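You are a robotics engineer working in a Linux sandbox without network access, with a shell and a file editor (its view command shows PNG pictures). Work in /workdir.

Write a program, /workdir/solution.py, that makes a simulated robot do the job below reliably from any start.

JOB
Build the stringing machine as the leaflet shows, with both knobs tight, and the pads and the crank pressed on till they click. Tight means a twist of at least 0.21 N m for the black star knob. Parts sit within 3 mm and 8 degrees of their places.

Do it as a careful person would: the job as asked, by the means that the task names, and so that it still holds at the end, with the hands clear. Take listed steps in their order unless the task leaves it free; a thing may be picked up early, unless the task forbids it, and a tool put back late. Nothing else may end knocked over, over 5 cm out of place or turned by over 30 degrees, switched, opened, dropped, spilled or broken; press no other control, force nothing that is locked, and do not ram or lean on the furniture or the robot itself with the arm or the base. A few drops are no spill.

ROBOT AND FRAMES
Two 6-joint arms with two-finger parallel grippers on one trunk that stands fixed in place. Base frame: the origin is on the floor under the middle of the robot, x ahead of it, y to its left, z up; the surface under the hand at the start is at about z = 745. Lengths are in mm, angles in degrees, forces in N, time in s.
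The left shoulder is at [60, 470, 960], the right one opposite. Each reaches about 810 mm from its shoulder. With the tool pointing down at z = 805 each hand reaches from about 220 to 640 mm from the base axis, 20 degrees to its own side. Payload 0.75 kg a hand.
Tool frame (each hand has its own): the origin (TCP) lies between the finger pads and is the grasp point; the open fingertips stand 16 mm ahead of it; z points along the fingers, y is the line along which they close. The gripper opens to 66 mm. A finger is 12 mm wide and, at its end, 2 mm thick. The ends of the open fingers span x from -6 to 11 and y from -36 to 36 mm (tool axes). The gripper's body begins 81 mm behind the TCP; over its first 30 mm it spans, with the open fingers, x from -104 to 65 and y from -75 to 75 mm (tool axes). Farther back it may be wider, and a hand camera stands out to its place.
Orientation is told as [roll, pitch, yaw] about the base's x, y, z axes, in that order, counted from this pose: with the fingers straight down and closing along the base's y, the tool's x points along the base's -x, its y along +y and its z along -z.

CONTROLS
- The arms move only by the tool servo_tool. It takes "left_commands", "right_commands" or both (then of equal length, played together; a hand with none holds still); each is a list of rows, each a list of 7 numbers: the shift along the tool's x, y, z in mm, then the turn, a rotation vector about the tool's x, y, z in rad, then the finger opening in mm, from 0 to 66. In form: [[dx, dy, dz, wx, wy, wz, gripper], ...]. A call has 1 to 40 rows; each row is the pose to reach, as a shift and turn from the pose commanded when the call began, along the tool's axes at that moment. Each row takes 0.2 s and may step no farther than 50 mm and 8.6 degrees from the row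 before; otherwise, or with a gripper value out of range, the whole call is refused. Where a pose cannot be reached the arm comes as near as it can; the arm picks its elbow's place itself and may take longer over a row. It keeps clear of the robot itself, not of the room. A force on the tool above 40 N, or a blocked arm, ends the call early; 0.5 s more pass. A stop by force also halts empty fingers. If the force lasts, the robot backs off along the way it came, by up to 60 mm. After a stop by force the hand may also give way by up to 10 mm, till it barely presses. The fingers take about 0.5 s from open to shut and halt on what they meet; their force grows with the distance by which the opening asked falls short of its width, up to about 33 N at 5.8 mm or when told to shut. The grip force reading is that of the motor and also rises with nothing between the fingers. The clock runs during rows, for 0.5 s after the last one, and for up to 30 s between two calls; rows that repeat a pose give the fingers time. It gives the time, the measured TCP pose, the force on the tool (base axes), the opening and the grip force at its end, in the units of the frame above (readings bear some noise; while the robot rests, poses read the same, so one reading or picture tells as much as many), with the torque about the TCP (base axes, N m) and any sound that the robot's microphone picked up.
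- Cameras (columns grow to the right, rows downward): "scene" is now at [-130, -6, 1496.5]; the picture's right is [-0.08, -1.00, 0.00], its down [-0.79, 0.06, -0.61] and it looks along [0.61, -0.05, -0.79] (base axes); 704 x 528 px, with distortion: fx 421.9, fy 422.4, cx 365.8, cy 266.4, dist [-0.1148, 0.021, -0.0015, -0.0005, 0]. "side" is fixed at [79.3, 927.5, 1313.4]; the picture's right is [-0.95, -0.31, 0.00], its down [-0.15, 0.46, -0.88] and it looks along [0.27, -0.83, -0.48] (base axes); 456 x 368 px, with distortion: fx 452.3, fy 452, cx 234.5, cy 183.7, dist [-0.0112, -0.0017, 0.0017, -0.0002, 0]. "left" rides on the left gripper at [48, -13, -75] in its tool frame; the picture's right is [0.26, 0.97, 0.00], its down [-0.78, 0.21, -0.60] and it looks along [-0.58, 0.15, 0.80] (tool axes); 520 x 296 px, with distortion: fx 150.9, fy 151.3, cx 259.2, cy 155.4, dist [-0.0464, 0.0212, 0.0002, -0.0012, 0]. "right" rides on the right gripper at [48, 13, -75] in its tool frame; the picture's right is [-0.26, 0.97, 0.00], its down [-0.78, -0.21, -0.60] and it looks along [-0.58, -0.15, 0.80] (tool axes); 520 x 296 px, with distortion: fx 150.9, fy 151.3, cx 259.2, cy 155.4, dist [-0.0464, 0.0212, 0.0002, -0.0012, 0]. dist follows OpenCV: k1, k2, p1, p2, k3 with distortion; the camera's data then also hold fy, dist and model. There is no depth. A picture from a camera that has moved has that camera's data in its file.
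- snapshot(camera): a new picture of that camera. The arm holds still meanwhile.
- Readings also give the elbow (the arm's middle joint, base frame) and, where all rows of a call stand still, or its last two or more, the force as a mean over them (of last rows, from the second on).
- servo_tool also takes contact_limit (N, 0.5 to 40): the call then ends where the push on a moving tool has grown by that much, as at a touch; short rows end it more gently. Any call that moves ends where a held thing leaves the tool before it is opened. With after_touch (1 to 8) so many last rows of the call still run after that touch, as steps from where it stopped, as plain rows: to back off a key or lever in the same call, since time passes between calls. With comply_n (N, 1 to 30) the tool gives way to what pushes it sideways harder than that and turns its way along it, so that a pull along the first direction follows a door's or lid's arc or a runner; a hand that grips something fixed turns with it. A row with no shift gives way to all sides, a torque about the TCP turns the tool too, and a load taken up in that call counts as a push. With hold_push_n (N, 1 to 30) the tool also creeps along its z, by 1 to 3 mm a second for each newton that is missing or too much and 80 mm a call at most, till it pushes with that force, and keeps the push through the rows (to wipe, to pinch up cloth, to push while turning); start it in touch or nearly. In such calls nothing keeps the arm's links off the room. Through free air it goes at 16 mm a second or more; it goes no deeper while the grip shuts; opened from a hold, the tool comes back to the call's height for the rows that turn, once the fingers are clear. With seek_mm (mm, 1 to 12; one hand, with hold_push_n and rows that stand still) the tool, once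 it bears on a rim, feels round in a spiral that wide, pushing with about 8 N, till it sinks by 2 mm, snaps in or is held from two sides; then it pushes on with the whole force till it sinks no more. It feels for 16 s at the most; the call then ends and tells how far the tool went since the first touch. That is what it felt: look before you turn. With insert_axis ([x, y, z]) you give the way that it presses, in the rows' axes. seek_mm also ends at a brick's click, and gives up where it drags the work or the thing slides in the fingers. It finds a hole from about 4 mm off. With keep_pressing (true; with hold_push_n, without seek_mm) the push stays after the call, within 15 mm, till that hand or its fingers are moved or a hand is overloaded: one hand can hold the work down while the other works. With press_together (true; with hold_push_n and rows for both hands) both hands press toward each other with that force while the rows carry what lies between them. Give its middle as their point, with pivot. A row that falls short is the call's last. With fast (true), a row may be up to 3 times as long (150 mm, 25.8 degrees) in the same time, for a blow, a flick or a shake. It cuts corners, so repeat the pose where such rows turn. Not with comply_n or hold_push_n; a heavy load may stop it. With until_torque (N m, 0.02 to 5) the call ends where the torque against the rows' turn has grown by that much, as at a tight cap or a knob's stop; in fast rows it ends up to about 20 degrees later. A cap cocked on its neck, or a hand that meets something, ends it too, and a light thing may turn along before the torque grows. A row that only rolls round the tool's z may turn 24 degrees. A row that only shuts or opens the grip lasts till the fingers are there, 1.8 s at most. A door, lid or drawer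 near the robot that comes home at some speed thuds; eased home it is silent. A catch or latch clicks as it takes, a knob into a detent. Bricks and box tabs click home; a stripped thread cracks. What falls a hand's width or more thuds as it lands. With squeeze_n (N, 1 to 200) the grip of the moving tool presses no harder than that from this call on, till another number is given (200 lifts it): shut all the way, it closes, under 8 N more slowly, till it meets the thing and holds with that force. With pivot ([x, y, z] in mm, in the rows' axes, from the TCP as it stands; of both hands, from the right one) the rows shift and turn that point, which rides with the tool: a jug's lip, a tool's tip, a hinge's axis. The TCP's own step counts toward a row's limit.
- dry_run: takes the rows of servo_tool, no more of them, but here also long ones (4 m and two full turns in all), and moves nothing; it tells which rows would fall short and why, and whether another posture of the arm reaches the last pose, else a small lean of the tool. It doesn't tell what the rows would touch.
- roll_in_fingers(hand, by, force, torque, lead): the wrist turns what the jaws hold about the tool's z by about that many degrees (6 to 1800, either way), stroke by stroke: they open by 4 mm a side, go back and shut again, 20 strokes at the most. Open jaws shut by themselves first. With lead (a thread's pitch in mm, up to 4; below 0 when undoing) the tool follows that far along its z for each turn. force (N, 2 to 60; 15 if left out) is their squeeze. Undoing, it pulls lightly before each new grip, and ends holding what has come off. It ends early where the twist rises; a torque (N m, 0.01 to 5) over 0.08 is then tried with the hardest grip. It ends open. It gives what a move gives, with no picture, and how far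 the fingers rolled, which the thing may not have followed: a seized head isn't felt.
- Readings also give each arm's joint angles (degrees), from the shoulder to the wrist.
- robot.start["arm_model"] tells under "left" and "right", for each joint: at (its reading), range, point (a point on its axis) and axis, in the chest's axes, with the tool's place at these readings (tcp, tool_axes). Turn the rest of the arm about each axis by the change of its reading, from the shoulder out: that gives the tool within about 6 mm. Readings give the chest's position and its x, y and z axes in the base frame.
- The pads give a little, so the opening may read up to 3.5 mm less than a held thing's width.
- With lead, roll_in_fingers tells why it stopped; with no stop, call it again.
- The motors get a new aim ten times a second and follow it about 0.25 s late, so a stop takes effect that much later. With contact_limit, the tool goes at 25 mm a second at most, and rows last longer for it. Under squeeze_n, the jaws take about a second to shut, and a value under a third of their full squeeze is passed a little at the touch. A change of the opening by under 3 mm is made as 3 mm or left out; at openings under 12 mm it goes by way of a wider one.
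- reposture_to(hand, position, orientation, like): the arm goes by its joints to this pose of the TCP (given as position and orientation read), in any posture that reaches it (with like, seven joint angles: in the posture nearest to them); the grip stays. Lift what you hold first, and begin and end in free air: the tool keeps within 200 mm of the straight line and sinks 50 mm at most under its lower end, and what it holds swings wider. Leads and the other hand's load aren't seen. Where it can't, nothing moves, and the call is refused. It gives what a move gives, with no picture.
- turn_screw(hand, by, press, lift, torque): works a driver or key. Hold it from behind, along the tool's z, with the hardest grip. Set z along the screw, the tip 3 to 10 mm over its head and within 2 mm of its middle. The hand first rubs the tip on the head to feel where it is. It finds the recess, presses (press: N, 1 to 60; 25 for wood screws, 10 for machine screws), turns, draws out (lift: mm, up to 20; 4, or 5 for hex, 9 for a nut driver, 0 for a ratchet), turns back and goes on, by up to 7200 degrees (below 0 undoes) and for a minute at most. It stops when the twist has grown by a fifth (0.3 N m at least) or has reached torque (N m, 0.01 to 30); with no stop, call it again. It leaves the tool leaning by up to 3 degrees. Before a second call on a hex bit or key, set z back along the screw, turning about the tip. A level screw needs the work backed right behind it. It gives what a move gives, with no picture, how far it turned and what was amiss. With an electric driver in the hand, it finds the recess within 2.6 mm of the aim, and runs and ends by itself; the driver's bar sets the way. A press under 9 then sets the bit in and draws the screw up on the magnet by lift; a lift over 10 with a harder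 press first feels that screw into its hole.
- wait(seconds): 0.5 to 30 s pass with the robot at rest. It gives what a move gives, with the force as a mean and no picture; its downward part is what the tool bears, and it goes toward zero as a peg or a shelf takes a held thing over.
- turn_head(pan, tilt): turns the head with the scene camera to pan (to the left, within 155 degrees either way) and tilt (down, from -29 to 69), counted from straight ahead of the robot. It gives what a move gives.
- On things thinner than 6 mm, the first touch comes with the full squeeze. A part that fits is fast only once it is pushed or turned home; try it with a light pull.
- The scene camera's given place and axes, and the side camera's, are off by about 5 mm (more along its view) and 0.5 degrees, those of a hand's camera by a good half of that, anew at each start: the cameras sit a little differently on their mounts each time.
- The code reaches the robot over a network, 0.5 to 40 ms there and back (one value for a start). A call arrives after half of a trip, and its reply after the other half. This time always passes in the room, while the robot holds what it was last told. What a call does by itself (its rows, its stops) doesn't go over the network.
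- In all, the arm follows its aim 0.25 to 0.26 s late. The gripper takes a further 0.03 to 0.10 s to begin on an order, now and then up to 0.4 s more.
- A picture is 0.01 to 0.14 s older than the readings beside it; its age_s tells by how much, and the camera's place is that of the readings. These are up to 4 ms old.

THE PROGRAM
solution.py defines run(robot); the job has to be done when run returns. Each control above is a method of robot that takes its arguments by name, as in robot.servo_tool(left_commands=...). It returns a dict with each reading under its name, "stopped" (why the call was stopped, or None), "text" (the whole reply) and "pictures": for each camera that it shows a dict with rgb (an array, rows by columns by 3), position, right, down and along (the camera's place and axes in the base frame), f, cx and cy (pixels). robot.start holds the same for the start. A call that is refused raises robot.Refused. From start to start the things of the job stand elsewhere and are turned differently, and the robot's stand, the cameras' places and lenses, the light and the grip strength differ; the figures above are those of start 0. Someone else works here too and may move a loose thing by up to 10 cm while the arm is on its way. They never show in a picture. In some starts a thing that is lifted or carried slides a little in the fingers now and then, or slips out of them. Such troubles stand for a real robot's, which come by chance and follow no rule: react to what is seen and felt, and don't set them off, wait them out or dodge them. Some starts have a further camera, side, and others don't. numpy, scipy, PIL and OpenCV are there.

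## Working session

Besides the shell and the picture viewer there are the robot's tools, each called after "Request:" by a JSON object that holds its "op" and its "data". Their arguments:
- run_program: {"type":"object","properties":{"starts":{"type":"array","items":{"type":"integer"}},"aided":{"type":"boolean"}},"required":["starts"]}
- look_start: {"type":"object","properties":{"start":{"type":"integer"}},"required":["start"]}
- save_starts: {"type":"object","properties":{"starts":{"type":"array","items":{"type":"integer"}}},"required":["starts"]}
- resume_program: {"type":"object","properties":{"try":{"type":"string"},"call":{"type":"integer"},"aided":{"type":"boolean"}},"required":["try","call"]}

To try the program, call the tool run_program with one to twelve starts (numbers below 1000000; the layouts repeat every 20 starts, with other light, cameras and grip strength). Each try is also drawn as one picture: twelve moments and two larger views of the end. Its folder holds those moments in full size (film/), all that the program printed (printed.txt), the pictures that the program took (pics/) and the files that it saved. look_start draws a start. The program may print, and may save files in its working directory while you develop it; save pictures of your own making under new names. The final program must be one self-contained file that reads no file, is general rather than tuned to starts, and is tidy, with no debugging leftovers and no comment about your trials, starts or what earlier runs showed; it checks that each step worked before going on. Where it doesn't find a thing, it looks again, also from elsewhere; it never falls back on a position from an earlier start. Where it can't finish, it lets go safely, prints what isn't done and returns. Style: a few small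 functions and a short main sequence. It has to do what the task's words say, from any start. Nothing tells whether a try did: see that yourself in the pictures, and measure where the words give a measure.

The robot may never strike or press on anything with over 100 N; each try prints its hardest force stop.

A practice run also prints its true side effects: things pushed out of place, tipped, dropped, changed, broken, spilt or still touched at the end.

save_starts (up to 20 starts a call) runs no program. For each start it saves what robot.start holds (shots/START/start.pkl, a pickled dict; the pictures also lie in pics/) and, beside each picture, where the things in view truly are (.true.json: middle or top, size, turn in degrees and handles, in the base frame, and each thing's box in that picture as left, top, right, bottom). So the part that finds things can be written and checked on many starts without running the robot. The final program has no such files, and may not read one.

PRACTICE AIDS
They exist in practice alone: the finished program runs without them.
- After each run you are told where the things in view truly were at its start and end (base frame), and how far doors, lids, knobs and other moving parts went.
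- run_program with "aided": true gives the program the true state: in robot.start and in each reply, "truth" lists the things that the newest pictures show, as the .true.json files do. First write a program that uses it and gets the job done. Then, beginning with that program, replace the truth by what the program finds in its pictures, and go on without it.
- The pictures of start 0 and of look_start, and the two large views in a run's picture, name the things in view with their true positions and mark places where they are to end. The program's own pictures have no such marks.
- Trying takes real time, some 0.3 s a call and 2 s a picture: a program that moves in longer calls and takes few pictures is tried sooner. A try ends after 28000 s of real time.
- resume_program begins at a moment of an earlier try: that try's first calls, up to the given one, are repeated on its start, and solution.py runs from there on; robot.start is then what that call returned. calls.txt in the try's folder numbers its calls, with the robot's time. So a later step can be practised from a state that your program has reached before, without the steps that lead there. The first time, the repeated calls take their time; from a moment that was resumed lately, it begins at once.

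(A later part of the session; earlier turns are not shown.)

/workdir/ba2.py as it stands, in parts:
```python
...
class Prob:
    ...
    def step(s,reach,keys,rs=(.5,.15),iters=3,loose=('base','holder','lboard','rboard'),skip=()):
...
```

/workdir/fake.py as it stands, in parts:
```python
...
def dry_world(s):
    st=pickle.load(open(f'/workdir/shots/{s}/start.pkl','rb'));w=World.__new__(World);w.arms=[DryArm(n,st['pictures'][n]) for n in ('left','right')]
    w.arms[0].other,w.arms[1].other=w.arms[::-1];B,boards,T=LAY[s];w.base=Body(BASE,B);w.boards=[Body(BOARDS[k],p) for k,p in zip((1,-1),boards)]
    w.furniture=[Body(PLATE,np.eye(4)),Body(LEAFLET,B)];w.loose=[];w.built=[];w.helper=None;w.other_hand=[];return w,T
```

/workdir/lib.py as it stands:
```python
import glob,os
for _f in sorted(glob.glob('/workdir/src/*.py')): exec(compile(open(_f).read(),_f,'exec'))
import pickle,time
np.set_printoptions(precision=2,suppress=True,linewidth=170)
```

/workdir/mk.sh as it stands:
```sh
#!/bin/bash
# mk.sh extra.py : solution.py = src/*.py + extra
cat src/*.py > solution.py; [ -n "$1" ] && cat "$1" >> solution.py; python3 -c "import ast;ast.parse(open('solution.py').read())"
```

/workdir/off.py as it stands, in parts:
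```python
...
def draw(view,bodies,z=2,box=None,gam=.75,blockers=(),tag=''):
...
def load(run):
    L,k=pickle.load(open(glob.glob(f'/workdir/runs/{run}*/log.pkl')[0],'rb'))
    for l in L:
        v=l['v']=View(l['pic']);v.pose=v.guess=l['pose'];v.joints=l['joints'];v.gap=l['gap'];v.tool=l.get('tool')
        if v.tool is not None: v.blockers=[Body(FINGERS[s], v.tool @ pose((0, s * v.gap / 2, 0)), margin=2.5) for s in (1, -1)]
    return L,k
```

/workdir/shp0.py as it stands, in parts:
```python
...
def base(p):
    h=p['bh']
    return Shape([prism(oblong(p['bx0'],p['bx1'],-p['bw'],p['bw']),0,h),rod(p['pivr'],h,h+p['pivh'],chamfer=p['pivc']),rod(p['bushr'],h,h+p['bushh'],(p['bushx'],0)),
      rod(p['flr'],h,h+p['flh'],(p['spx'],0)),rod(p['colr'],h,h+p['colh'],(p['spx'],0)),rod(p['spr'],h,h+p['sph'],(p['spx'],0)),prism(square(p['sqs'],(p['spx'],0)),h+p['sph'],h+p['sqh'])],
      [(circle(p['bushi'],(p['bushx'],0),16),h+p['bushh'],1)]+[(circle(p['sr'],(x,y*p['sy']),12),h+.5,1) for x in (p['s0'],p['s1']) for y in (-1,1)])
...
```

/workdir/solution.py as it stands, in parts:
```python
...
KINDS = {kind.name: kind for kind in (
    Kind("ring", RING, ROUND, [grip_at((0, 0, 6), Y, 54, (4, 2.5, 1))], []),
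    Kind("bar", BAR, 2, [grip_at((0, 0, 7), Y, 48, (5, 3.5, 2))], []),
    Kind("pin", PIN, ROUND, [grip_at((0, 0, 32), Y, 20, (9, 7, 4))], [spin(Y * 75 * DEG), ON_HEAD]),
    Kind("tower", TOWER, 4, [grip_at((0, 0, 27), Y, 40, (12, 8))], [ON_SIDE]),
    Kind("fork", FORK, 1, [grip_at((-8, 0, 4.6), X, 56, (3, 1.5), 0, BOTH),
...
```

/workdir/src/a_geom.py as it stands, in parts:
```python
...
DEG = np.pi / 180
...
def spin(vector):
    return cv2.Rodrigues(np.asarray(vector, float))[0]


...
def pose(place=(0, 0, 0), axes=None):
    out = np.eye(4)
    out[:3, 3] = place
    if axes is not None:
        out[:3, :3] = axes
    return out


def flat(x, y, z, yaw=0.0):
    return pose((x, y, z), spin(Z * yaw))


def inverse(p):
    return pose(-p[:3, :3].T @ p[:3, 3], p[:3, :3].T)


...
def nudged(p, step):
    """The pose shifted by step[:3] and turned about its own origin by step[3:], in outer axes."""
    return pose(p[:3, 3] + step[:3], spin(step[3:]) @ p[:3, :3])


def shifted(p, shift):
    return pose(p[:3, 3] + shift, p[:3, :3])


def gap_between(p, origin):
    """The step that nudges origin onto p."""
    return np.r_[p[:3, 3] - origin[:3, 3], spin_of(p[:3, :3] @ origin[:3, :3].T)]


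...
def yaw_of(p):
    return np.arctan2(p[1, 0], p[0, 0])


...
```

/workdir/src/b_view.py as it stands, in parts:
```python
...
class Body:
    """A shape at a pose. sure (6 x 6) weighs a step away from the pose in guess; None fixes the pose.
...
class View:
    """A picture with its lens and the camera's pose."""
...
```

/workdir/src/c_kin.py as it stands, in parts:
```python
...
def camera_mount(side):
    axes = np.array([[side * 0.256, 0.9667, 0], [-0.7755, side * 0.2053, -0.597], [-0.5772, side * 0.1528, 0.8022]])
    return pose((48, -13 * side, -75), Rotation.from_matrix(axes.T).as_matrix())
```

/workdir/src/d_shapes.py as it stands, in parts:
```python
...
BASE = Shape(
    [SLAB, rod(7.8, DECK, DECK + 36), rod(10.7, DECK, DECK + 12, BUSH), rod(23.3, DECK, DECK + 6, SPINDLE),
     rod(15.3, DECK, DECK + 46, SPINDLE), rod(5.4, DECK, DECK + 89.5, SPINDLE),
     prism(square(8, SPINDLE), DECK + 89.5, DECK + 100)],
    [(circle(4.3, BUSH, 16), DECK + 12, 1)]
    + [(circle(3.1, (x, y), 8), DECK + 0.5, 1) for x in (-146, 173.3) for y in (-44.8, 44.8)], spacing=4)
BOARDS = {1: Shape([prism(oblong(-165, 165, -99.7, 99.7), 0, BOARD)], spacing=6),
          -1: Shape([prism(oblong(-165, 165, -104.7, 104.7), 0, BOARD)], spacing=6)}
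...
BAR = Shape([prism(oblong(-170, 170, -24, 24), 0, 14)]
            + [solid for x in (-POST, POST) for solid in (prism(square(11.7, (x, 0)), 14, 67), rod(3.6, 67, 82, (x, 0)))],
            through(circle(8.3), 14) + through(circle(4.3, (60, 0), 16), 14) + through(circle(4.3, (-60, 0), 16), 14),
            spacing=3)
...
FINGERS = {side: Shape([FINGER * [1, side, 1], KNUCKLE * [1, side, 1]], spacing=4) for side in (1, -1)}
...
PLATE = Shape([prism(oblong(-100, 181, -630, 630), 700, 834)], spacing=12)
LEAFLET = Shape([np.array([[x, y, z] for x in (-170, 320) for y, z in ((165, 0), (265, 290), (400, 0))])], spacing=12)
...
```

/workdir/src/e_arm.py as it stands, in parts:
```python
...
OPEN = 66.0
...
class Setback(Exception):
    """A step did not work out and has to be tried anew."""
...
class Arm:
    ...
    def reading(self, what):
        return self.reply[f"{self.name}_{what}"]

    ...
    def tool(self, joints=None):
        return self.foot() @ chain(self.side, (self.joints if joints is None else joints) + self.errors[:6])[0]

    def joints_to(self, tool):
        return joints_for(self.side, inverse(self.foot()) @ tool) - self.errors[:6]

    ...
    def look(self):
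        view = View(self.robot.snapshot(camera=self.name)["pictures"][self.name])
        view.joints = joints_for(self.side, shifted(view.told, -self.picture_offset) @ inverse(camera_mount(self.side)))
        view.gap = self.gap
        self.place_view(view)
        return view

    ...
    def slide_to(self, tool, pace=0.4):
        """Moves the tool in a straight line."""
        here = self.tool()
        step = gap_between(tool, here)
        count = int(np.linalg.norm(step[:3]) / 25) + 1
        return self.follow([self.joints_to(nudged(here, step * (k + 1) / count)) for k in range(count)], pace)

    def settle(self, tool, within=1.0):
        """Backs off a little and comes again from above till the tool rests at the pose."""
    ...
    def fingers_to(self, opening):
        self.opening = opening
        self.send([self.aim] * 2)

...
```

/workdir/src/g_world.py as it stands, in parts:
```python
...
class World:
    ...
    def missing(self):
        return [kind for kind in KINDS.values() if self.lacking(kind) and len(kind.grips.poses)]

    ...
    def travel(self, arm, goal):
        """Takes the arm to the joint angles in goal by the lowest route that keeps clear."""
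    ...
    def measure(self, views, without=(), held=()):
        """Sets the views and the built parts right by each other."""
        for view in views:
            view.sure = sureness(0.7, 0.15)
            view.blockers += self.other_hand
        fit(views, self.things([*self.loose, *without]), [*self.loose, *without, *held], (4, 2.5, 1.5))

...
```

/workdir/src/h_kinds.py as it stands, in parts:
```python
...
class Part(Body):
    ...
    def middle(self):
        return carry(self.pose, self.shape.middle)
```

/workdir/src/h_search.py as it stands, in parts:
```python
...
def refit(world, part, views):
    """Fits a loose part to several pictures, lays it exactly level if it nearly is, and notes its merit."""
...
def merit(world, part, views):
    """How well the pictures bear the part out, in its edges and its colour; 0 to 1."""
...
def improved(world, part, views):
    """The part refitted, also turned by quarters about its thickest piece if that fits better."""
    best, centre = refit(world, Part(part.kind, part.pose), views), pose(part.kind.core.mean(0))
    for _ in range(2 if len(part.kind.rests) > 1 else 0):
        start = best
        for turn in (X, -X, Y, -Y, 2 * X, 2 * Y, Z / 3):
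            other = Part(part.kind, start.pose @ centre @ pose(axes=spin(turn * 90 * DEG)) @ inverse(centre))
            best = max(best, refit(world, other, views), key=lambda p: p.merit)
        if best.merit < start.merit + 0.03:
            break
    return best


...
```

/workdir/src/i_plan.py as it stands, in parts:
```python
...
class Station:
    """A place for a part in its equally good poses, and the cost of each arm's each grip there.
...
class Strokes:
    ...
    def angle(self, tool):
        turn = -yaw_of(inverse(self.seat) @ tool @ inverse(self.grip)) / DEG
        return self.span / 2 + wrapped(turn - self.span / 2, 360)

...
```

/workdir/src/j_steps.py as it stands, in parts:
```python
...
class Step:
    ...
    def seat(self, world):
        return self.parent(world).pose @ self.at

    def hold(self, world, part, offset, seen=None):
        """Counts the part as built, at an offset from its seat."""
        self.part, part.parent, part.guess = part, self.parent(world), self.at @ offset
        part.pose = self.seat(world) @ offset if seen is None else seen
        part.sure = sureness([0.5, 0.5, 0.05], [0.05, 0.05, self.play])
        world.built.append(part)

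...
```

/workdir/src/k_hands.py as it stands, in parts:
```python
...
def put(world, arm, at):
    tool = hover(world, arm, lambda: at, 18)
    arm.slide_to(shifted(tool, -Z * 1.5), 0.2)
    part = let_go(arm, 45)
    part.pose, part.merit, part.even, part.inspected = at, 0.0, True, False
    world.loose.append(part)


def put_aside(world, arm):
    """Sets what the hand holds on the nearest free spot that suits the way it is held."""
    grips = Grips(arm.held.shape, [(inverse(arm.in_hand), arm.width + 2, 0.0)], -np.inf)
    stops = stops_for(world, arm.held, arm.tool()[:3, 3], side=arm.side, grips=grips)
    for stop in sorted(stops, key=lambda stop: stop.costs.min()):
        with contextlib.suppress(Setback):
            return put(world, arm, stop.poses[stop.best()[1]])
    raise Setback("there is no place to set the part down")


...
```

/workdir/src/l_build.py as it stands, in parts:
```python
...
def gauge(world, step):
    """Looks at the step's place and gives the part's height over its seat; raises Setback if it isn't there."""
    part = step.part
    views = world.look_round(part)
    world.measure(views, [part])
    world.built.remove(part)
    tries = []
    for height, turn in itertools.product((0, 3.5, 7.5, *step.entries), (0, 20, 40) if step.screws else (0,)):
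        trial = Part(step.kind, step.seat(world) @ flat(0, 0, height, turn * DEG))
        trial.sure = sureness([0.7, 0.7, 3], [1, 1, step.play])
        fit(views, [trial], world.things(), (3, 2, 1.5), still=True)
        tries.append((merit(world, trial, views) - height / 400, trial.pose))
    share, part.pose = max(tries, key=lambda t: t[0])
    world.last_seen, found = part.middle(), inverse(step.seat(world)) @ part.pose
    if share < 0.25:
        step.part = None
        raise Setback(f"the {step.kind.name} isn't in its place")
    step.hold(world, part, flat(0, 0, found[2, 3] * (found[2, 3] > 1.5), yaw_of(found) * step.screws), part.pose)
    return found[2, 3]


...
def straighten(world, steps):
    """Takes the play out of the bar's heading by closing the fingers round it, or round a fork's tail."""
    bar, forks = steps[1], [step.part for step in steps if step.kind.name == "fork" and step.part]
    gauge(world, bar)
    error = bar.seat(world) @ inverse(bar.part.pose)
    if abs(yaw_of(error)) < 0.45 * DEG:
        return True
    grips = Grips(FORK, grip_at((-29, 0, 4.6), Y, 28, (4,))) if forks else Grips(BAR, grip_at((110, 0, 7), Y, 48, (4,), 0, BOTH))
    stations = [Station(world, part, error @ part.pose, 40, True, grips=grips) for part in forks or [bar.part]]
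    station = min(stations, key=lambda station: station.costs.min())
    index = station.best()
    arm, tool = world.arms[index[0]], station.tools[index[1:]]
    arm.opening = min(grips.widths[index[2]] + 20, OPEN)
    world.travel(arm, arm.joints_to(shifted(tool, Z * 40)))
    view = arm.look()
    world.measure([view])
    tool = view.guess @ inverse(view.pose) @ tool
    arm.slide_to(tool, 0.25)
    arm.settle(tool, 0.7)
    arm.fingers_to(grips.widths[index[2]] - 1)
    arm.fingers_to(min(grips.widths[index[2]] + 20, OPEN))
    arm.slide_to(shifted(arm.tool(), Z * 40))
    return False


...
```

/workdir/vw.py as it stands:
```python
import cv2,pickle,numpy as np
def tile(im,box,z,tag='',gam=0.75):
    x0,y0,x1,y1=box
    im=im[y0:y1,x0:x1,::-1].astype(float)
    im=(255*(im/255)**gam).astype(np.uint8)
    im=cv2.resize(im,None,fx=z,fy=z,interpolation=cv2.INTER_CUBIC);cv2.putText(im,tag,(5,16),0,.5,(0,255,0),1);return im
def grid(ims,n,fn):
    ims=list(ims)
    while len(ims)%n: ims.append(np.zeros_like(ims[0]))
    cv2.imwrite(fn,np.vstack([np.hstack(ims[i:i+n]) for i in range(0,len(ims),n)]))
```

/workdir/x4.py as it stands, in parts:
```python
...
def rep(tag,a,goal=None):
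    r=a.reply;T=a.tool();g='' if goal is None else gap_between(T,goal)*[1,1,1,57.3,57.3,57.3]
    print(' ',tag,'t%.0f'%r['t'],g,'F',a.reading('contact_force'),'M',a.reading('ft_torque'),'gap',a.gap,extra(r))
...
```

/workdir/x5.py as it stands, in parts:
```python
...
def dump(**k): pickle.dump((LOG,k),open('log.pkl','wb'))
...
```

```bash
cd /workdir && ls runs/023_start20/pics | sed -n 9,14p; cat > dbg.py <<'EOF'

# ======== development harness (not part of the final program)
import pickle,time,builtins,traceback
np.set_printoptions(precision=1,suppress=True,linewidth=200)
RESUME=None
TR=open('trace.txt','w');VIEWS=[];D=[1,1,1,57.3,57.3,57.3];G={}
NAMES={'white bearing ring':'ring','turntable bar':'bar','yellow lock pin':'pin','black tower':'tower','support fork':'fork','toothed wheel':'wheel','green string drum':'drum','black star knob':'knob','red side pad':'pad','winding crank':'crank'}
class Spy:
    def __init__(s,r): s.r=r;s.start=r.start;s.Refused=r.Refused;s.n=RESUME[1] if RESUME else 0;s.t=0;s.truth=[];s.np=0
    def __getattr__(s,n):
        f=getattr(s.r,n)
        def g(**k):
            s.n+=1
            try: rep=f(**k)
            except s.Refused as e: s.n-=1;tr('REFUSED',n,e);raise
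            s.t=rep.get('t',s.t);s.truth=rep.get('truth',s.truth) if n=='snapshot' else s.truth
            ex=[l[:150] for l in rep['text'].split('\n') if not l.startswith(('t:','left','right','chest','head','stops so far'))]
            if ex and n!='snapshot': tr('   >',*ex)
            return rep
        return g
def tr(*a): builtins.print('%d/%.0f'%(G['r'].n,G['r'].t),*a,file=TR,flush=True)
def print(*a): builtins.print(G['r'].n,*a);tr('PRINT',*a)
def lean(t): return int(np.degrees(np.arccos(np.clip(-t[2,2],-1,1))))
def truth(name,near):
    w=G['w'];off=w.furniture[0].pose[:3,3]*[1,1,0];ts=[t for t in G['r'].truth if NAMES.get(t['name'])==name]
    if not ts: return ''
    t=min(ts,key=lambda t:np.linalg.norm(t['centre']+off-near));return 'T%s y%.0f t%.0f'%(t['centre']+off-near,t['yaw'],t['tilt'])
def wrap(owner,name,after):
    f=globals()[name] if owner is None else getattr(owner,name)
    def g(*a,**k):
        pre=after.pre(*a) if hasattr(after,'pre') else None
        r=f(*a,**k);after(r,*a,**({'pre':pre} if hasattr(after,'pre') else {}));return r
    globals().__setitem__(name,g) if owner is None else setattr(owner,name,g)
def F(a): return 'F%s'%np.array(a.reading('contact_force'))
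def snapshot_world(w): return dict(loose=[(p.kind.name,p.pose,p.merit,p.even,p.inspected) for p in w.loose],built=[(p.kind.name,p.pose) for p in w.built],held=[(a.held.kind.name,a.in_hand) if a.held else None for a in w.arms])
def _look(v,a): VIEWS.append((G['r'].n,a.name,v,snapshot_world(G['w'])))
wrap(Arm,'look',_look)
wrap(None,'merit',lambda r,*a:G.__setitem__('m',r))
wrap(None,'take',lambda r,w,a,s,i:tr('take',s.part.kind.name,a.name,r,'merit %.2f lean %d open %d gap %.1f'%(G['m'],lean(s.tools[i[1:]]),s.openings[i],a.gap),s.part.middle()))
wrap(None,'inspect',lambda r,w,p:tr('inspect',p.kind.name,'%.2f'%p.merit,p.even,p.middle(),p.pose[:3,2],truth(p.kind.name,p.middle())))
def _sight(r,w,a,pre): tr(' sight in_hand',gap_between(a.in_hand,pre)*D,'view',gap_between(r@a.tool(),a.tool())*D);VIEWS[-1][3].update(snapshot_world(w))
_sight.pre=lambda w,a:a.in_hand
wrap(None,'sight',_sight)
wrap(None,'hover',lambda r,w,a,p,h:tr(' hover lean',lean(r),gap_between(a.tool(),shifted(r,Z*h))*D))
wrap(None,'lower',lambda r,a,t,s:tr(' lower',r,gap_between(a.tool(),t)*D,F(a)))
wrap(None,'press',lambda r,a,l:tr(' press',r,F(a)))
wrap(Arm,'bear_down',lambda r,a,f:tr('  bear',a.name,f,F(a)) if f>5 or a.clicked or a.reading('contact_force')[2]>24 else None)
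wrap(None,'put',lambda r,w,a,at:tr('put',at[:3,3],at[:3,2]))
def _gauge(r,w,s): tr('gauge',s.kind.name,'%.1f'%r,gap_between(inverse(s.seat(w))@s.part.pose,np.eye(4))*D,'m %.2f'%merit(w,s.part,[v[2] for v in VIEWS[-2:]]) if 0 else '',truth(s.kind.name,s.part.middle()));VIEWS[-1][3].update(snapshot_world(w));VIEWS[-2][3].update(snapshot_world(w))
wrap(None,'gauge',_gauge)
wrap(None,'tighten',lambda r,a,s,h:tr(' tighten',r,'h %.1f'%h,'M %.2f'%a.reading('ft_torque')[2],'gap',a.gap,'angle %.0f'%s.angle(a.tool())))
wrap(None,'plan_strokes',lambda r,*a:tr('strokes',r.span,lean(r.grip)))
wrap(None,'straighten',lambda r,w,s:tr('straighten',r))
wrap(None,'find_parts',lambda r,w,v,s,f:tr('found',len(v),'views',[(p.kind.name,*p.middle().round().astype(int).tolist(),round(float(p.merit),2)) for p in w.loose if p.views and p.views[0] in v],'missing',[k.name for k in w.missing()]))
def save_state(w,steps):
    d=dict(base=w.base.pose,boards=[b.pose for b in w.boards],fur=[b.pose for b in w.furniture],last=w.last_seen,arms=[{k:getattr(a,k) for k in ('errors','picture_offset','aim','trim','way','opening','adrift')} for a in w.arms],
           steps=[(s.fast,s.done,(s.part.pose,s.part.guess) if s.part else None) for s in steps],**snapshot_world(w))
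    pickle.dump(d,open('state_%d.pkl'%G['r'].n,'wb'))
def load_state(w,steps,fn):
    d=pickle.load(open(fn,'rb'));w.base=Body(BASE,d['base']);w.boards=[Body(BOARDS[s],p) for s,p in zip((1,-1),d['boards'])];w.furniture=[Body(s,p) for s,p in zip((PLATE,LEAFLET),d['fur'])];w.last_seen=d['last']
    for a,e in zip(w.arms,d['arms']): a.__dict__.update(e)
    for n,p,m,e,i in d['loose']: q=Part(KINDS[n],p);q.merit,q.even,q.inspected=m,e,i;w.loose.append(q)
    for s,(f,dn,p) in zip(steps,d['steps']):
        s.fast,s.done=f,dn
        if p: s.hold(w,Part(s.kind,p[0]),inverse(s.at)@p[1],p[0])
_persist,_leaflet,_World,_survey,_run=persist,leaflet,World,survey,run
def persist(w,action,*a):
    if action is advance and a[0].done and a[0].kind.name!='pin': return True
    if RESUME and G['steps'][3].done and not G['steps'][-1].done and (action is straighten or a[0].kind.name=='pin'): return True
    save_state(w,G['steps']);tr('=====',action.__name__,a[0].kind.name if action is advance else '');return _persist(w,action,*a)
def leaflet(): G['steps']=_leaflet();return G['steps']
def World(r): G['w']=_World(r);return G['w']
def survey(w):
    if RESUME: load_state(w,G['steps'],'/workdir/runs/%s/state_%d.pkl'%RESUME)
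    else: _survey(w)
def run(robot):
    r=G['r']=Spy(robot);t0=time.time()
    if RESUME: r.start=dict(r.start,pictures={h:{'position':[0,0,0]} for h in ('left','right')})
    try: _run(r)
    finally:
        w=G['w'];pickle.dump(dict(base=w.base and w.base.pose,boards=[b.pose for b in w.boards],fur=[b.pose for b in w.furniture],errors=[a.errors for a in w.arms],views=[dict(n=n,hand=h,pose=v.pose,tool=v.tool,gap=v.gap,joints=v.joints,told=v.told,**s) for n,h,v,s in VIEWS]),open('views.pkl','wb'))
        builtins.print('calls',r.n,'robot %.0f s'%r.t,'real %.0f s'%(time.time()-t0))
EOF
./mk.sh dbg.py
```

```text
005_scene.json
005_scene.png
009_left.json
009_left.png
013_left.json
013_left.png
```

Request:
{"op": "run_program", "data": {"starts": [0], "aided": true}}

```text
start 0: the program ran to its end; ended at 450 s after 169 calls; force stops 0; side effects: sm table is still touched; picture: runs/024_start0/film.png
truly, at the start (base frame, mm): white bearing ring middle [398.0, 371.0, 760.0], turned -71.0 degrees; turntable bar middle [269.0, -31.0, 786.0], turned 95.0 degrees; yellow lock pin middle [268.0, 383.0, 775.0], turned 95.0 degrees; black tower middle [405.0, 284.0, 776.0], turned 18.0 degrees; support fork middle [558.0, 400.0, 765.0], turned 74.0 degrees; black tower middle [396.0, -413.0, 776.0], turned 90.0 degrees; support fork middle [564.0, -386.0, 765.0], turned -140.0 degrees; toothed wheel middle [276.0, -266.0, 759.0], turned 161.0 degrees; green string drum middle [386.0, -274.0, 771.0], turned 90.0 degrees; black star knob middle [230.0, 297.0, 759.0], turned 100.0 degrees; red side pad middle [303.0, 334.0, 764.0], turned 141.0 degrees; red side pad middle [357.0, 455.0, 764.0], turned 106.0 degrees; black star knob middle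 [391.0, -345.0, 765.0], turned 90.0 degrees; red side pad middle [383.0, -464.0, 755.0], turned -12.0 degrees; red side pad middle [264.0, -373.0, 764.0], turned -9.0 degrees; winding crank middle [324.0, -379.0, 774.0], turned -90.0 degrees
truly, at the end (base frame, mm): white bearing ring middle [435.0, 75.0, 785.0], turned -81.0 degrees; turntable bar middle [266.0, 639.0, 1040.0], turned -137.0 degrees; yellow lock pin middle [268.0, 383.0, 775.0], turned 95.0 degrees; black tower middle [405.0, 284.0, 776.0], turned 18.0 degrees; support fork middle [558.0, 400.0, 765.0], turned 74.0 degrees; black tower middle [396.0, -413.0, 776.0], turned 90.0 degrees; support fork middle [564.0, -386.0, 765.0], turned -140.0 degrees; toothed wheel middle [276.0, -266.0, 759.0], turned 161.0 degrees; green string drum middle [386.0, -274.0, 771.0], turned 90.0 degrees; black star knob middle [230.0, 297.0, 759.0], turned 100.0 degrees; red side pad middle [303.0, 334.0, 764.0], turned 141.0 degrees; red side pad middle [357.0, 455.0, 764.0], turned 106.0 degrees; black star knob middle [391.0, -345.0, 765.0], turned 90.0 degrees; red side pad middle [383.0, -464.0, 755.0], turned -12.0 degrees; red side pad middle [264.0, -373.0, 764.0], turned -9.0 degrees; winding crank middle [324.0, -379.0, 774.0], turned -90.0 degrees
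111 trying again: the bar isn't in its place
166 trying again: the bar doesn't go on
166 trying again: there is no place to set the part down
166 trying again: there is no place to set the part down
166 trying again: there is no place to set the part down
166 trying again: there is no place to set the part down
166 trying again: there is no place to set the part down
166 trying again: there is no place to set the part down
166 trying again: there is no place to set the part down
166 trying again: there is no place to set the part down
169 not done: bar, pin, tower, tower, fork, fork, knob, knob, pad, pad, pad, pad, wheel, drum, crank
calls 169 robot 450 s real 205 s
```

```bash
cd /workdir && head -40 runs/024_start0/trace.txt | cut -c1-420; ls runs/024_start0/pics | tail -8
```

```text
63/178 found 26 views [('bar', 270, -44, 786, 0.64), ('fork', 559, 389, 765, 0.57), ('fork', 566, -398, 765, 0.54), ('wheel', 276, -279, 759, 0.63), ('ring', 398, 359, 760, 0.81), ('tower', 405, 272, 777, 0.79), ('tower', 397, -426, 776, 0.76), ('drum', 387, -286, 771, 0.75), ('crank', 325, -392, 774, 0.61), ('knob', 391, -358, 765, 0.7), ('knob', 230, 285, 759, 0.54), ('pin', 267, 371, 775, 0.67), ('pad', 303, 322, 
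63/178 ===== advance ring
70/214 take ring left True merit 0.80 lean 0 open 66 gap 51.8 [397.9 359.6 760. ]
73/224  sight in_hand [ 0.3  0.3 -0.5  0.5 -1.   0. ] view [ 1.1 -1.2  1.1 -0.2 -0.1 -0.1]
79/233  hover lean 1 [ 0.  -0.2  1.3 -0.1 -0.1  0.1]
81/237  lower True [ 0.2 -0.1  1.4 -0.1 -0.   0.3] F[-1.7  2.7  5.1]
87/246 gauge ring 0.5 [0.5 0.3 0.5 1.6 0.2 0. ]  T[-5.5  0.6 -0.2] y-95 t0
87/246 ===== advance bar
95/263 take bar left True merit 0.64 lean 10 open 66 gap 48.0 [268.5 -42.3 786. ]
97/268  sight in_hand [ 0.2  0.6  0.6  0.1 -0.2 -0.1] view [ 0.3  0.   0.1 -0.  -0.   0.1]
101/274  hover lean 9 [-0.4  0.3 -1.1  0.4  0.3 -0. ]
103/284    > the left tool went since the first touch: [-0.2, 1.1, -23.8] stopped in row 3 (left hand): it sank and bears again, or is held from two sides; the commanded pose is now the measured one
104/285  lower True [ 0.5  1.6  0.4 -0.1  0.1  0.3] F[ 3.7 -1.4 10.2]
111/298 PRINT trying again: the bar isn't in its place
119/313 found 4 views [('bar', 439, 43, 832, 0.55)] missing []
125/333 inspect bar 0.50 False [439.4  42.4 832.4] [0. 0. 1.] T[-9.6 20.9 -0.4] y102 t0
132/347 take bar left True merit 0.63 lean 10 open 66 gap 47.7 [439.7  42.7 831.5]
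134/350  sight in_hand [ 0.6  0.5 -0.1  0.3  0.2 -0.1] view [ 0.3 -0.1  0.2 -0.  -0.   0.1]
138/356  hover lean 10 [-0.7 -0.2 -0.4  0.   0.2  0.2]
140/374    > the left tool went since the first touch: [0.2, -2.6, 0.0]
140/374  lower False [ 1.  -4.5 26.  -0.6  0.1 -1.5] F[-3.8  2.5  2.9]
144/378  sight in_hand [ 0.4  0.  -0.2 -0.1 -0.1  0.1] view [ 0.2 -0.1  0.2 -0.  -0.   0.1]
150/387  hover lean 10 [-0.   0.6  0.8  0.5 -0.  -0.1]
152/406    > the left tool went since the first touch: [-1.3, -1.8, 0.0]
152/406  lower False [-0.8 -3.2 26.5 -0.3  0.  -1.3] F[-13.1  11.9   3.2]
156/409  sight in_hand [ 1.2 -0.1 -0.1 -0.  -0.2 -0.1] view [ 0.4 -0.1  0.2 -0.  -0.   0.1]
163/420  hover lean 9 [-1.   1.  -2.3  0.3  0.3  0.1]
165/438    > the left tool went since the first touch: [-1.9, -1.8, 0.0]
165/438  lower False [-1.5 -2.7 26.1 -0.6  0.3 -1.5] F[-14.2  12.4   2.1]
166/440 PRINT trying again: the bar doesn't go on
166/440 PRINT trying again: there is no place to set the part down
166/440 PRINT trying again: there is no place to set the part down
166/440 PRINT trying again: there is no place to set the part down
166/440 PRINT trying again: there is no place to set the part down
166/440 PRINT trying again: there is no place to set the part down
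166/440 PRINT trying again: there is no place to set the part down
166/440 PRINT trying again: there is no place to set the part down
166/440 PRINT trying again: there is no place to set the part down
169/450 PRINT not done: bar, pin, tower, tower, fork, fork, knob, knob, pad, pad, pad, pad, wheel, drum, crank
158_left.json
158_left.png
165_left.json
165_left.png
177_left.json
177_left.png
190_left.json
190_left.png
```

View /workdir/runs/024_start0/film.png

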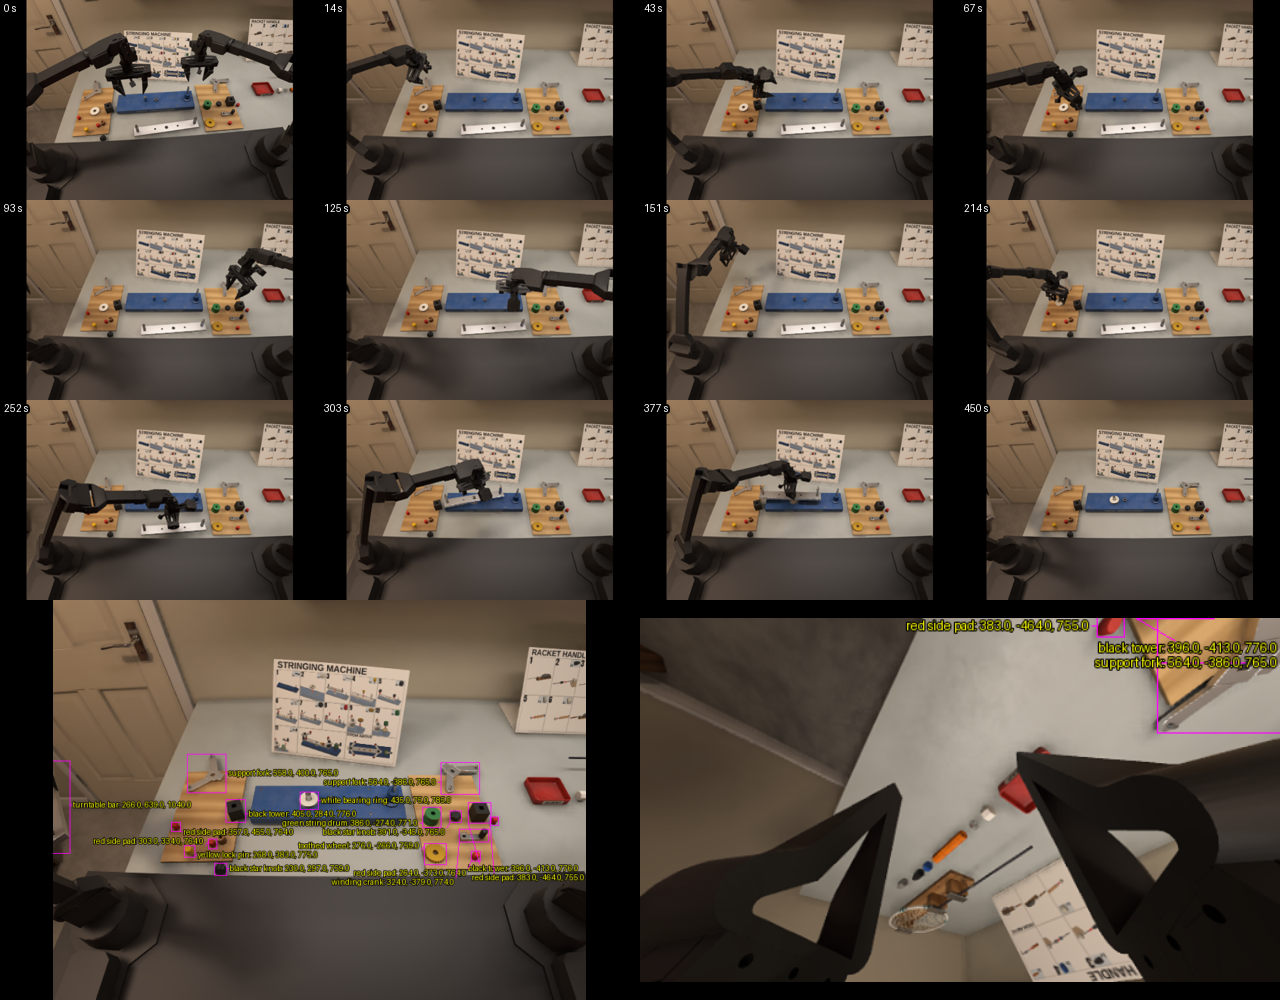

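```bash
cd /workdir && cat > rv.py <<'EOF'
from off import *
import json,sys
def load_run(run):
    d=glob.glob(f'/workdir/runs/{run}*')[0];k=pickle.load(open(d+'/views.pkl','rb'));js=sorted(glob.glob(d+'/pics/*_left.json')+glob.glob(d+'/pics/*_right.json'))
    P=[(j,json.load(open(j))) for j in js if not os.path.basename(j).startswith('000')]
    for e in k['views']:
        c=[(j,p) for j,p in P if np.abs(np.array(p['position'])-e['told'][:3,3]).max()<.06]
        e['src']=c[0] if c else None
    return k
def view_of(e):
    j,p=e['src'];v=View(dict(p,rgb=cv2.imread(j[:-5]+'.png')[:,:,::-1].copy()));v.pose=v.guess=e['pose'];v.tool,v.gap,v.joints=e['tool'],e['gap'],e['joints']
    v.blockers=[Body(FINGERS[s], v.tool @ pose((0, s * v.gap / 2, 0)), margin=2.5) for s in (1, -1)];return v
def bodies_of(k,e):
    B=[Body(BASE,k['base'])]+[Body(KINDS[p[0]].shape,p[1]) for p in e['loose']+e['built']];h=e['held'][e['hand']=='right']
    if h: B.append(Body(KINDS[h[0]].shape,e['pose']@inverse(nudged(camera_mount(1 if e['hand']=='left' else -1),k['errors'][e['hand']=='right'][12:]))@h[1]))
    return B
def world_of(k,e):
    from fake import dry_world
    w,_=dry_world(0);w.base=Body(BASE,k['base']);w.boards=[Body(BOARDS[s],p) for s,p in zip((1,-1),k['boards'])];w.furniture=[Body(s,p) for s,p in zip((PLATE,LEAFLET),k['fur'])]
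    for a,x in zip(w.arms,k['errors']): a.errors=x
    for n,p,m,ev,i in e['loose']: q=Part(KINDS[n],p);q.merit,q.even,q.inspected=m,ev,i;w.loose.append(q)
    w.built=[Part(KINDS[n],p) for n,p in e['built']];return w
if __name__=='__main__':
    k=load_run(sys.argv[1]);lo,hi=int(sys.argv[2]),int(sys.argv[3]);z=float(sys.argv[4]) if len(sys.argv)>4 else 1
    E=[e for e in k['views'] if lo<=e['n']<=hi and e['src']];box=(130,20,390,280) if z>1 else None
    grid([draw(view_of(e),bodies_of(k,e) if len(sys.argv)<6 else [],int(z),box,tag='%d %s'%(e['n'],e['hand'])) for e in E],min(len(E),3),'v/rv.png')
EOF
python3 rv.py 024 96 112; sed -n 100,112p runs/024_start0/calls.txt
```

```text
100 272.7 s servo_tool
101 274.2 s servo_tool
102 276.1 s servo_tool
103 283.5 s servo_tool
104 284.6 s servo_tool
105 285.7 s servo_tool
106 287.7 s servo_tool
107 288.5 s reposture_to
108 291.7 s servo_tool
109 291.7 s snapshot
110 298.3 s servo_tool
111 298.3 s snapshot
112 302.8 s servo_tool
```

View /workdir/v/rv.png

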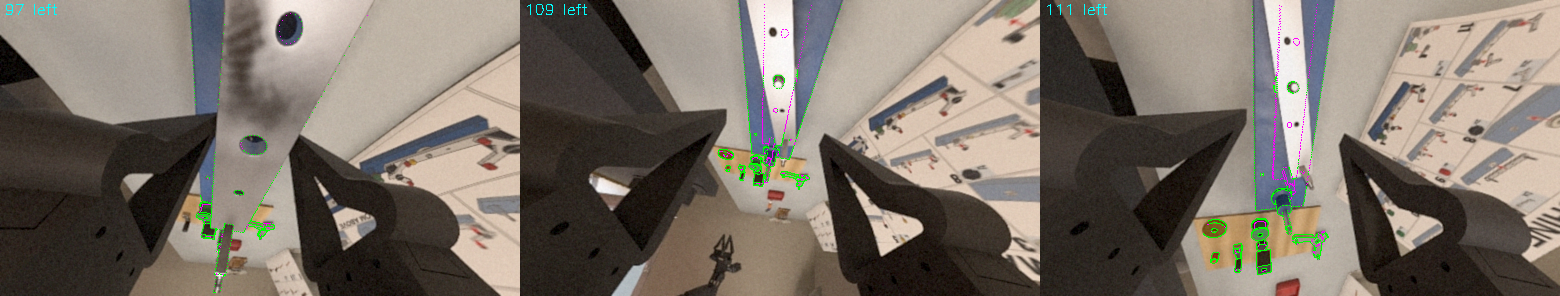

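```bash
cd /workdir && cat > x9.py <<'EOF'

def run(robot):
    def y(tag):
        r=robot.snapshot(camera='left');print(tag,[(t['centre'],t['yaw'],t['tilt']) for t in r['truth'] if 'bar' in t['name']],r['left_position'],r['left_orientation'],r['left_finger_gap'],r['left_contact_force'],r['left_ft_torque'])
    y('held')
    robot.servo_tool(left_commands=[[0,0,0,0,0,0,59]]*2);y('open')
    robot.wait(seconds=1);y('wait')
    robot.servo_tool(left_commands=[[0,0,-k*3,0,0,0,59] for k in range(1,4)]);y('up9')
    robot.servo_tool(left_commands=[[0,0,-k*6,0,0,0,59] for k in range(1,4)]);y('up27')
EOF
./mk.sh x9.py
```

```text
(no output)
```

Request:
{"op": "resume_program", "data": {"try": "runs/024_start0", "call": 104, "aided": true}}

```text
start 0: the program crashed; ended at 285 s after 1 calls; force stops 0; side effects: sm table is still touched; picture: runs/025_start0/film.png
truly, at the start (base frame, mm): white bearing ring middle [398.0, 371.0, 760.0], turned -71.0 degrees; turntable bar middle [269.0, -31.0, 786.0], turned 95.0 degrees; yellow lock pin middle [268.0, 383.0, 775.0], turned 95.0 degrees; black tower middle [405.0, 284.0, 776.0], turned 18.0 degrees; support fork middle [558.0, 400.0, 765.0], turned 74.0 degrees; black tower middle [396.0, -413.0, 776.0], turned 90.0 degrees; support fork middle [564.0, -386.0, 765.0], turned -140.0 degrees; toothed wheel middle [276.0, -266.0, 759.0], turned 161.0 degrees; green string drum middle [386.0, -274.0, 771.0], turned 90.0 degrees; black star knob middle [230.0, 297.0, 759.0], turned 100.0 degrees; red side pad middle [303.0, 334.0, 764.0], turned 141.0 degrees; red side pad middle [357.0, 455.0, 764.0], turned 106.0 degrees; black star knob middle [391.0, -345.0, 765.0], turned 90.0 degrees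; red side pad middle [383.0, -464.0, 755.0], turned -12.0 degrees; red side pad middle [264.0, -373.0, 764.0], turned -9.0 degrees; winding crank middle [324.0, -379.0, 774.0], turned -90.0 degrees
truly, at the end (base frame, mm): white bearing ring middle [436.0, 74.0, 785.0], turned -95.0 degrees; turntable bar middle [437.0, 74.0, 832.0], turned 90.0 degrees; yellow lock pin middle [268.0, 383.0, 775.0], turned 95.0 degrees; black tower middle [405.0, 284.0, 776.0], turned 18.0 degrees; support fork middle [558.0, 400.0, 765.0], turned 74.0 degrees; black tower middle [396.0, -413.0, 776.0], turned 90.0 degrees; support fork middle [564.0, -386.0, 765.0], turned -140.0 degrees; toothed wheel middle [276.0, -266.0, 759.0], turned 161.0 degrees; green string drum middle [386.0, -274.0, 771.0], turned 90.0 degrees; black star knob middle [230.0, 297.0, 759.0], turned 100.0 degrees; red side pad middle [303.0, 334.0, 764.0], turned 141.0 degrees; red side pad middle [357.0, 455.0, 764.0], turned 106.0 degrees; black star knob middle [391.0, -345.0, 765.0], turned 90.0 degrees; red side pad middle [383.0, -464.0, 755.0], turned -12.0 degrees; red side pad middle [264.0, -373.0, 764.0], turned -9.0 degrees; winding crank middle [324.0, -379.0, 774.0], turned -90.0 degrees
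Traceback (most recent call last):
  File "solution.py", line 1948, in run
    y('held')
    ~^^^^^^^^
  File "solution.py", line 1947, in y
    r=robot.snapshot(camera='left');print(tag,[(t['centre'],t['yaw'],t['tilt']) for t in r['truth'] if 'bar' in t['name']],r['left_position'],r['left_orientation'],r['left_finger_gap'],r['left_contact_force'],r['left_ft_torque'])
                                                                                                                           ~^^^^^^^^^^^^^^^^^
KeyError: 'left_position'
```

```bash
cd /workdir && cat > x9.py <<'EOF'

def run(robot):
    def y(tag,r):
        s=robot.snapshot(camera='left');print(tag,[(t['centre'],t['yaw'],t['tilt']) for t in s['truth'] if 'bar' in t['name']],r['left_position'],r['left_orientation'],r['left_finger_gap'],r['left_contact_force'],r['left_ft_torque'])
    y('held',robot.start)
    y('open',robot.servo_tool(left_commands=[[0,0,0,0,0,0,59]]*2))
    y('wait',robot.wait(seconds=1))
    y('up9',robot.servo_tool(left_commands=[[0,0,-k*3,0,0,0,59] for k in range(1,4)]))
    y('up27',robot.servo_tool(left_commands=[[0,0,-k*6,0,0,0,59] for k in range(1,4)]))
EOF
./mk.sh x9.py
```

```text
(no output)
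```

Request:
{"op": "resume_program", "data": {"try": "runs/024_start0", "call": 104, "aided": true}}

```text
start 0: the program ran to its end; ended at 290 s after 9 calls; force stops 0; side effects: sm table is still touched; picture: runs/026_start0/film.png
truly, at the start (base frame, mm): white bearing ring middle [398.0, 371.0, 760.0], turned -71.0 degrees; turntable bar middle [269.0, -31.0, 786.0], turned 95.0 degrees; yellow lock pin middle [268.0, 383.0, 775.0], turned 95.0 degrees; black tower middle [405.0, 284.0, 776.0], turned 18.0 degrees; support fork middle [558.0, 400.0, 765.0], turned 74.0 degrees; black tower middle [396.0, -413.0, 776.0], turned 90.0 degrees; support fork middle [564.0, -386.0, 765.0], turned -140.0 degrees; toothed wheel middle [276.0, -266.0, 759.0], turned 161.0 degrees; green string drum middle [386.0, -274.0, 771.0], turned 90.0 degrees; black star knob middle [230.0, 297.0, 759.0], turned 100.0 degrees; red side pad middle [303.0, 334.0, 764.0], turned 141.0 degrees; red side pad middle [357.0, 455.0, 764.0], turned 106.0 degrees; black star knob middle [391.0, -345.0, 765.0], turned 90.0 degrees; red side pad middle [383.0, -464.0, 755.0], turned -12.0 degrees; red side pad middle [264.0, -373.0, 764.0], turned -9.0 degrees; winding crank middle [324.0, -379.0, 774.0], turned -90.0 degrees
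truly, at the end (base frame, mm): white bearing ring middle [435.0, 75.0, 785.0], turned -93.0 degrees; turntable bar middle [436.0, 75.0, 832.0], turned 92.0 degrees; yellow lock pin middle [268.0, 383.0, 775.0], turned 95.0 degrees; black tower middle [405.0, 284.0, 776.0], turned 18.0 degrees; support fork middle [558.0, 400.0, 765.0], turned 74.0 degrees; black tower middle [396.0, -413.0, 776.0], turned 90.0 degrees; support fork middle [564.0, -386.0, 765.0], turned -140.0 degrees; toothed wheel middle [276.0, -266.0, 759.0], turned 161.0 degrees; green string drum middle [386.0, -274.0, 771.0], turned 90.0 degrees; black star knob middle [230.0, 297.0, 759.0], turned 100.0 degrees; red side pad middle [303.0, 334.0, 764.0], turned 141.0 degrees; red side pad middle [357.0, 455.0, 764.0], turned 106.0 degrees; black star knob middle [391.0, -345.0, 765.0], turned 90.0 degrees; red side pad middle [383.0, -464.0, 755.0], turned -12.0 degrees; red side pad middle [264.0, -373.0, 764.0], turned -9.0 degrees; winding crank middle [324.0, -379.0, 774.0], turned -90.0 degrees
held [([437.0, 74.0, 832.0], 90.0, 0)] [436.3, 77.9, 806.7] [1.9, -6.8, -94.2] 48.0 [1.3, -0.1, 11.0] [0.18, 0.37, 0.04]
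open [([437.0, 74.0, 832.0], 90.0, 0)] [432.5, 79.8, 797.2] [0.9, -6.0, -94.2] 58.9 [-0.1, 0.6, 4.2] [-0.11, 0.07, 0.07]
wait [([437.0, 74.0, 832.0], 90.0, 0)] [432.4, 80.0, 796.8] [0.8, -5.9, -94.2] 58.9 [-0.1, 0.6, 4.7] [-0.04, 0.04, 0.09]
up9 [([436.0, 75.0, 832.0], 91.0, 0)] [431.5, 82.7, 796.6] [0.4, -5.4, -94.2] 59.2 [2.5, -2.5, -2.6] [-0.18, -0.14, 0.09]
up27 [([436.0, 75.0, 832.0], 92.0, 0)] [430.6, 86.6, 808.6] [-0.2, -5.1, -94.2] 58.9 [9.1, -8.2, -4.4] [-0.02, -0.09, 0.04]
```

```bash
cd /workdir && python3 - <<'EOF'
p='dbg.py';s=open(p).read()
s=s.replace("wrap(Arm,'look',_look)","""wrap(Arm,'look',_look)
CALLS=[]
def _play(r,a,*x):
    for b in (a,a.other): CALLS.append((G['r'].n,b.side,b is a,b.adrift,b.load,b.aim,b.joints,np.r_[b.reading('contact_force'),b.reading('ft_torque')],b.reading('joint angles')))
wrap(Arm,'play',_play)""").replace("errors=[a.errors for a in w.arms],views","calls=CALLS,errors=[a.errors for a in w.arms],views")
open(p,'w').write(s)

p='src/l_build.py';s=open(p).read()
s=s.replace('''    for height, turn in itertools.product((0, 3.5, 7.5, *step.entries), (0, 20, 40) if step.screws else (0,)):
''','''    turns = {"knob": (0, 20, 40), "bar": range(-24, 25, 3), "fork": (-4, 0, 4)}.get(step.kind.name, (0,))
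    for height, turn in itertools.product((0, 3.5, 7.5, *step.entries), turns):
''')
s=s.replace('''    stations = [Station(world, part, error @ part.pose, 40, True, grips=grips) for part in forks or [bar.part]]
    station = min(stations, key=lambda station: station.costs.min())
    index = station.best()
    arm, tool = world.arms[index[0]], station.tools[index[1:]]
    arm.opening = min(grips.widths[index[2]] + 20, OPEN)
    world.travel(arm, arm.joints_to(shifted(tool, Z * 40)))
    view = arm.look()
    world.measure([view])
    tool = view.guess @ inverse(view.pose) @ tool
    arm.slide_to(tool, 0.25)
    arm.settle(tool, 0.7)
    arm.fingers_to(grips.widths[index[2]] - 1)
    arm.fingers_to(min(grips.widths[index[2]] + 20, OPEN))
''','''    stations = [Station(world, part, part.pose, 40, True, grips=grips) for part in forks or [bar.part]]
    station = min(stations, key=lambda station: station.costs.min())
    index = station.best()
    arm, tool, width = world.arms[index[0]], station.tools[index[1:]], grips.widths[0]
    arm.opening = width + 18
    world.travel(arm, arm.joints_to(shifted(tool, Z * 40)))
    view = arm.look()
    world.measure([view])
    as_read = view.guess @ inverse(view.pose)
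    arm.slide_to(as_read @ tool, 0.25)
    arm.slide_to(as_read @ error @ tool, 0.1)
    arm.settle(as_read @ error @ tool, 0.7)
    for opening in (width + 8, width + 4, width, width + 18):
        arm.fingers_to(opening)
''')
open(p,'w').write(s)

p='src/j_steps.py';s=open(p).read()
open(p,'w').write(s)
p='src/l_build.py';s=open(p).read()
s=s.replace("flat(0, 0, found[2, 3] * (found[2, 3] > 1.5), yaw_of(found) * step.screws)","flat(0, 0, found[2, 3] * (found[2, 3] > 1.5), yaw_of(found))")
open(p,'w').write(s)

p='src/k_hands.py';s=open(p).read()
s=s.replace('''    """Sets what the hand holds on the nearest free spot that suits the way it is held."""''','''    """Sets what the hand holds on a free spot that suits the way it is held, or else back where it was taken."""''')
s=s.replace('''    raise Setback("there is no place to set the part down")
''','''    return put(world, arm, arm.held.pose)
''')
open(p,'w').write(s)
p='src/h_search.py';s=open(p).read()
s=s.replace('''    """The part refitted, also turned by quarters about its thickest piece if that fits better."""
    best, centre = refit(world, Part(part.kind, part.pose), views), pose(part.kind.core.mean(0))
    for _ in range(2 if len(part.kind.rests) > 1 else 0):
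        start = best
        for turn in (X, -X, Y, -Y, 2 * X, 2 * Y, Z / 3):
            other = Part(part.kind, start.pose @ centre @ pose(axes=spin(turn * 90 * DEG)) @ inverse(centre))
            best = max(best, refit(world, other, views), key=lambda p: p.merit)
''','''    """The part refitted, also turned by quarters about its thickest piece or slid along its length if that fits better."""
    best, centre = refit(world, Part(part.kind, part.pose), views), pose(part.kind.core.mean(0))
    changes = [centre @ pose(axes=spin(turn * 90 * DEG)) @ inverse(centre) for turn in (X, -X, Y, -Y, 2 * X, 2 * Y, Z / 3)
               if len(part.kind.rests) > 1] + [pose(X * by) for by in (-30, -20, -10, 10, 20, 30) if part.shape is BAR]
    for _ in range(2):
        start = best
        for change in changes:
            best = max(best, refit(world, Part(part.kind, start.pose @ change), views), key=lambda p: p.merit)
''')
open(p,'w').write(s)
EOF
sed -i "s/^RESUME=.*/RESUME=('024_start0',87)/" dbg.py; ./mk.sh dbg.py
```

```text
(no output)
```

Request:
{"op": "resume_program", "data": {"try": "runs/024_start0", "call": 87, "aided": true}}

```text
start 0: the program ran to its end; ended at 2692 s after 936 calls; force stops 0; side effects: none; picture: runs/027_start0/film.png
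truly, at the start (base frame, mm): white bearing ring middle [398.0, 371.0, 760.0], turned -71.0 degrees; turntable bar middle [269.0, -31.0, 786.0], turned 95.0 degrees; yellow lock pin middle [268.0, 383.0, 775.0], turned 95.0 degrees; black tower middle [405.0, 284.0, 776.0], turned 18.0 degrees; support fork middle [558.0, 400.0, 765.0], turned 74.0 degrees; black tower middle [396.0, -413.0, 776.0], turned 90.0 degrees; support fork middle [564.0, -386.0, 765.0], turned -140.0 degrees; toothed wheel middle [276.0, -266.0, 759.0], turned 161.0 degrees; green string drum middle [386.0, -274.0, 771.0], turned 90.0 degrees; black star knob middle [230.0, 297.0, 759.0], turned 100.0 degrees; red side pad middle [303.0, 334.0, 764.0], turned 141.0 degrees; red side pad middle [357.0, 455.0, 764.0], turned 106.0 degrees; black star knob middle [391.0, -345.0, 765.0], turned 90.0 degrees; red side pad middle [383.0, -464.0, 755.0], turned -12.0 degrees; red side pad middle [264.0, -373.0, 764.0], turned -9.0 degrees; winding crank middle [324.0, -379.0, 774.0], turned -90.0 degrees
truly, at the end (base frame, mm): white bearing ring middle [436.0, 74.0, 785.0], turned -88.0 degrees; turntable bar middle [437.0, 75.0, 832.0], turned 90.0 degrees; yellow lock pin middle [437.0, 15.0, 804.0], turned -159.0 degrees; black tower middle [437.0, 224.0, 827.0], turned 90.0 degrees; support fork middle [437.0, 215.0, 861.0], turned -90.0 degrees; black tower middle [437.0, -75.0, 827.0], turned -1.0 degrees; support fork middle [437.0, -67.0, 861.0], turned 89.0 degrees; toothed wheel middle [436.0, -162.0, 829.0], turned 162.0 degrees; green string drum middle [436.0, -161.0, 851.0], turned 123.0 degrees; black star knob middle [437.0, 225.0, 871.0], turned -114.0 degrees; red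 side pad middle [368.0, 182.0, 870.0], turned 168.0 degrees; red side pad middle [508.0, 183.0, 870.0], turned 80.0 degrees; black star knob middle [437.0, -75.0, 871.0], turned 123.0 degrees; red side pad middle [367.0, -33.0, 870.0], turned -23.0 degrees; red side pad middle [507.0, -34.0, 870.0], turned -61.0 degrees; winding crank middle [436.0, -186.0, 889.0], turned -90.0 degrees
319 trying again: the fork doesn't go on
446 trying again: the fingers closed to 27 mm on the knob
1023 the stringing machine is built
calls 1023 robot 2692 s real 1609 s
```

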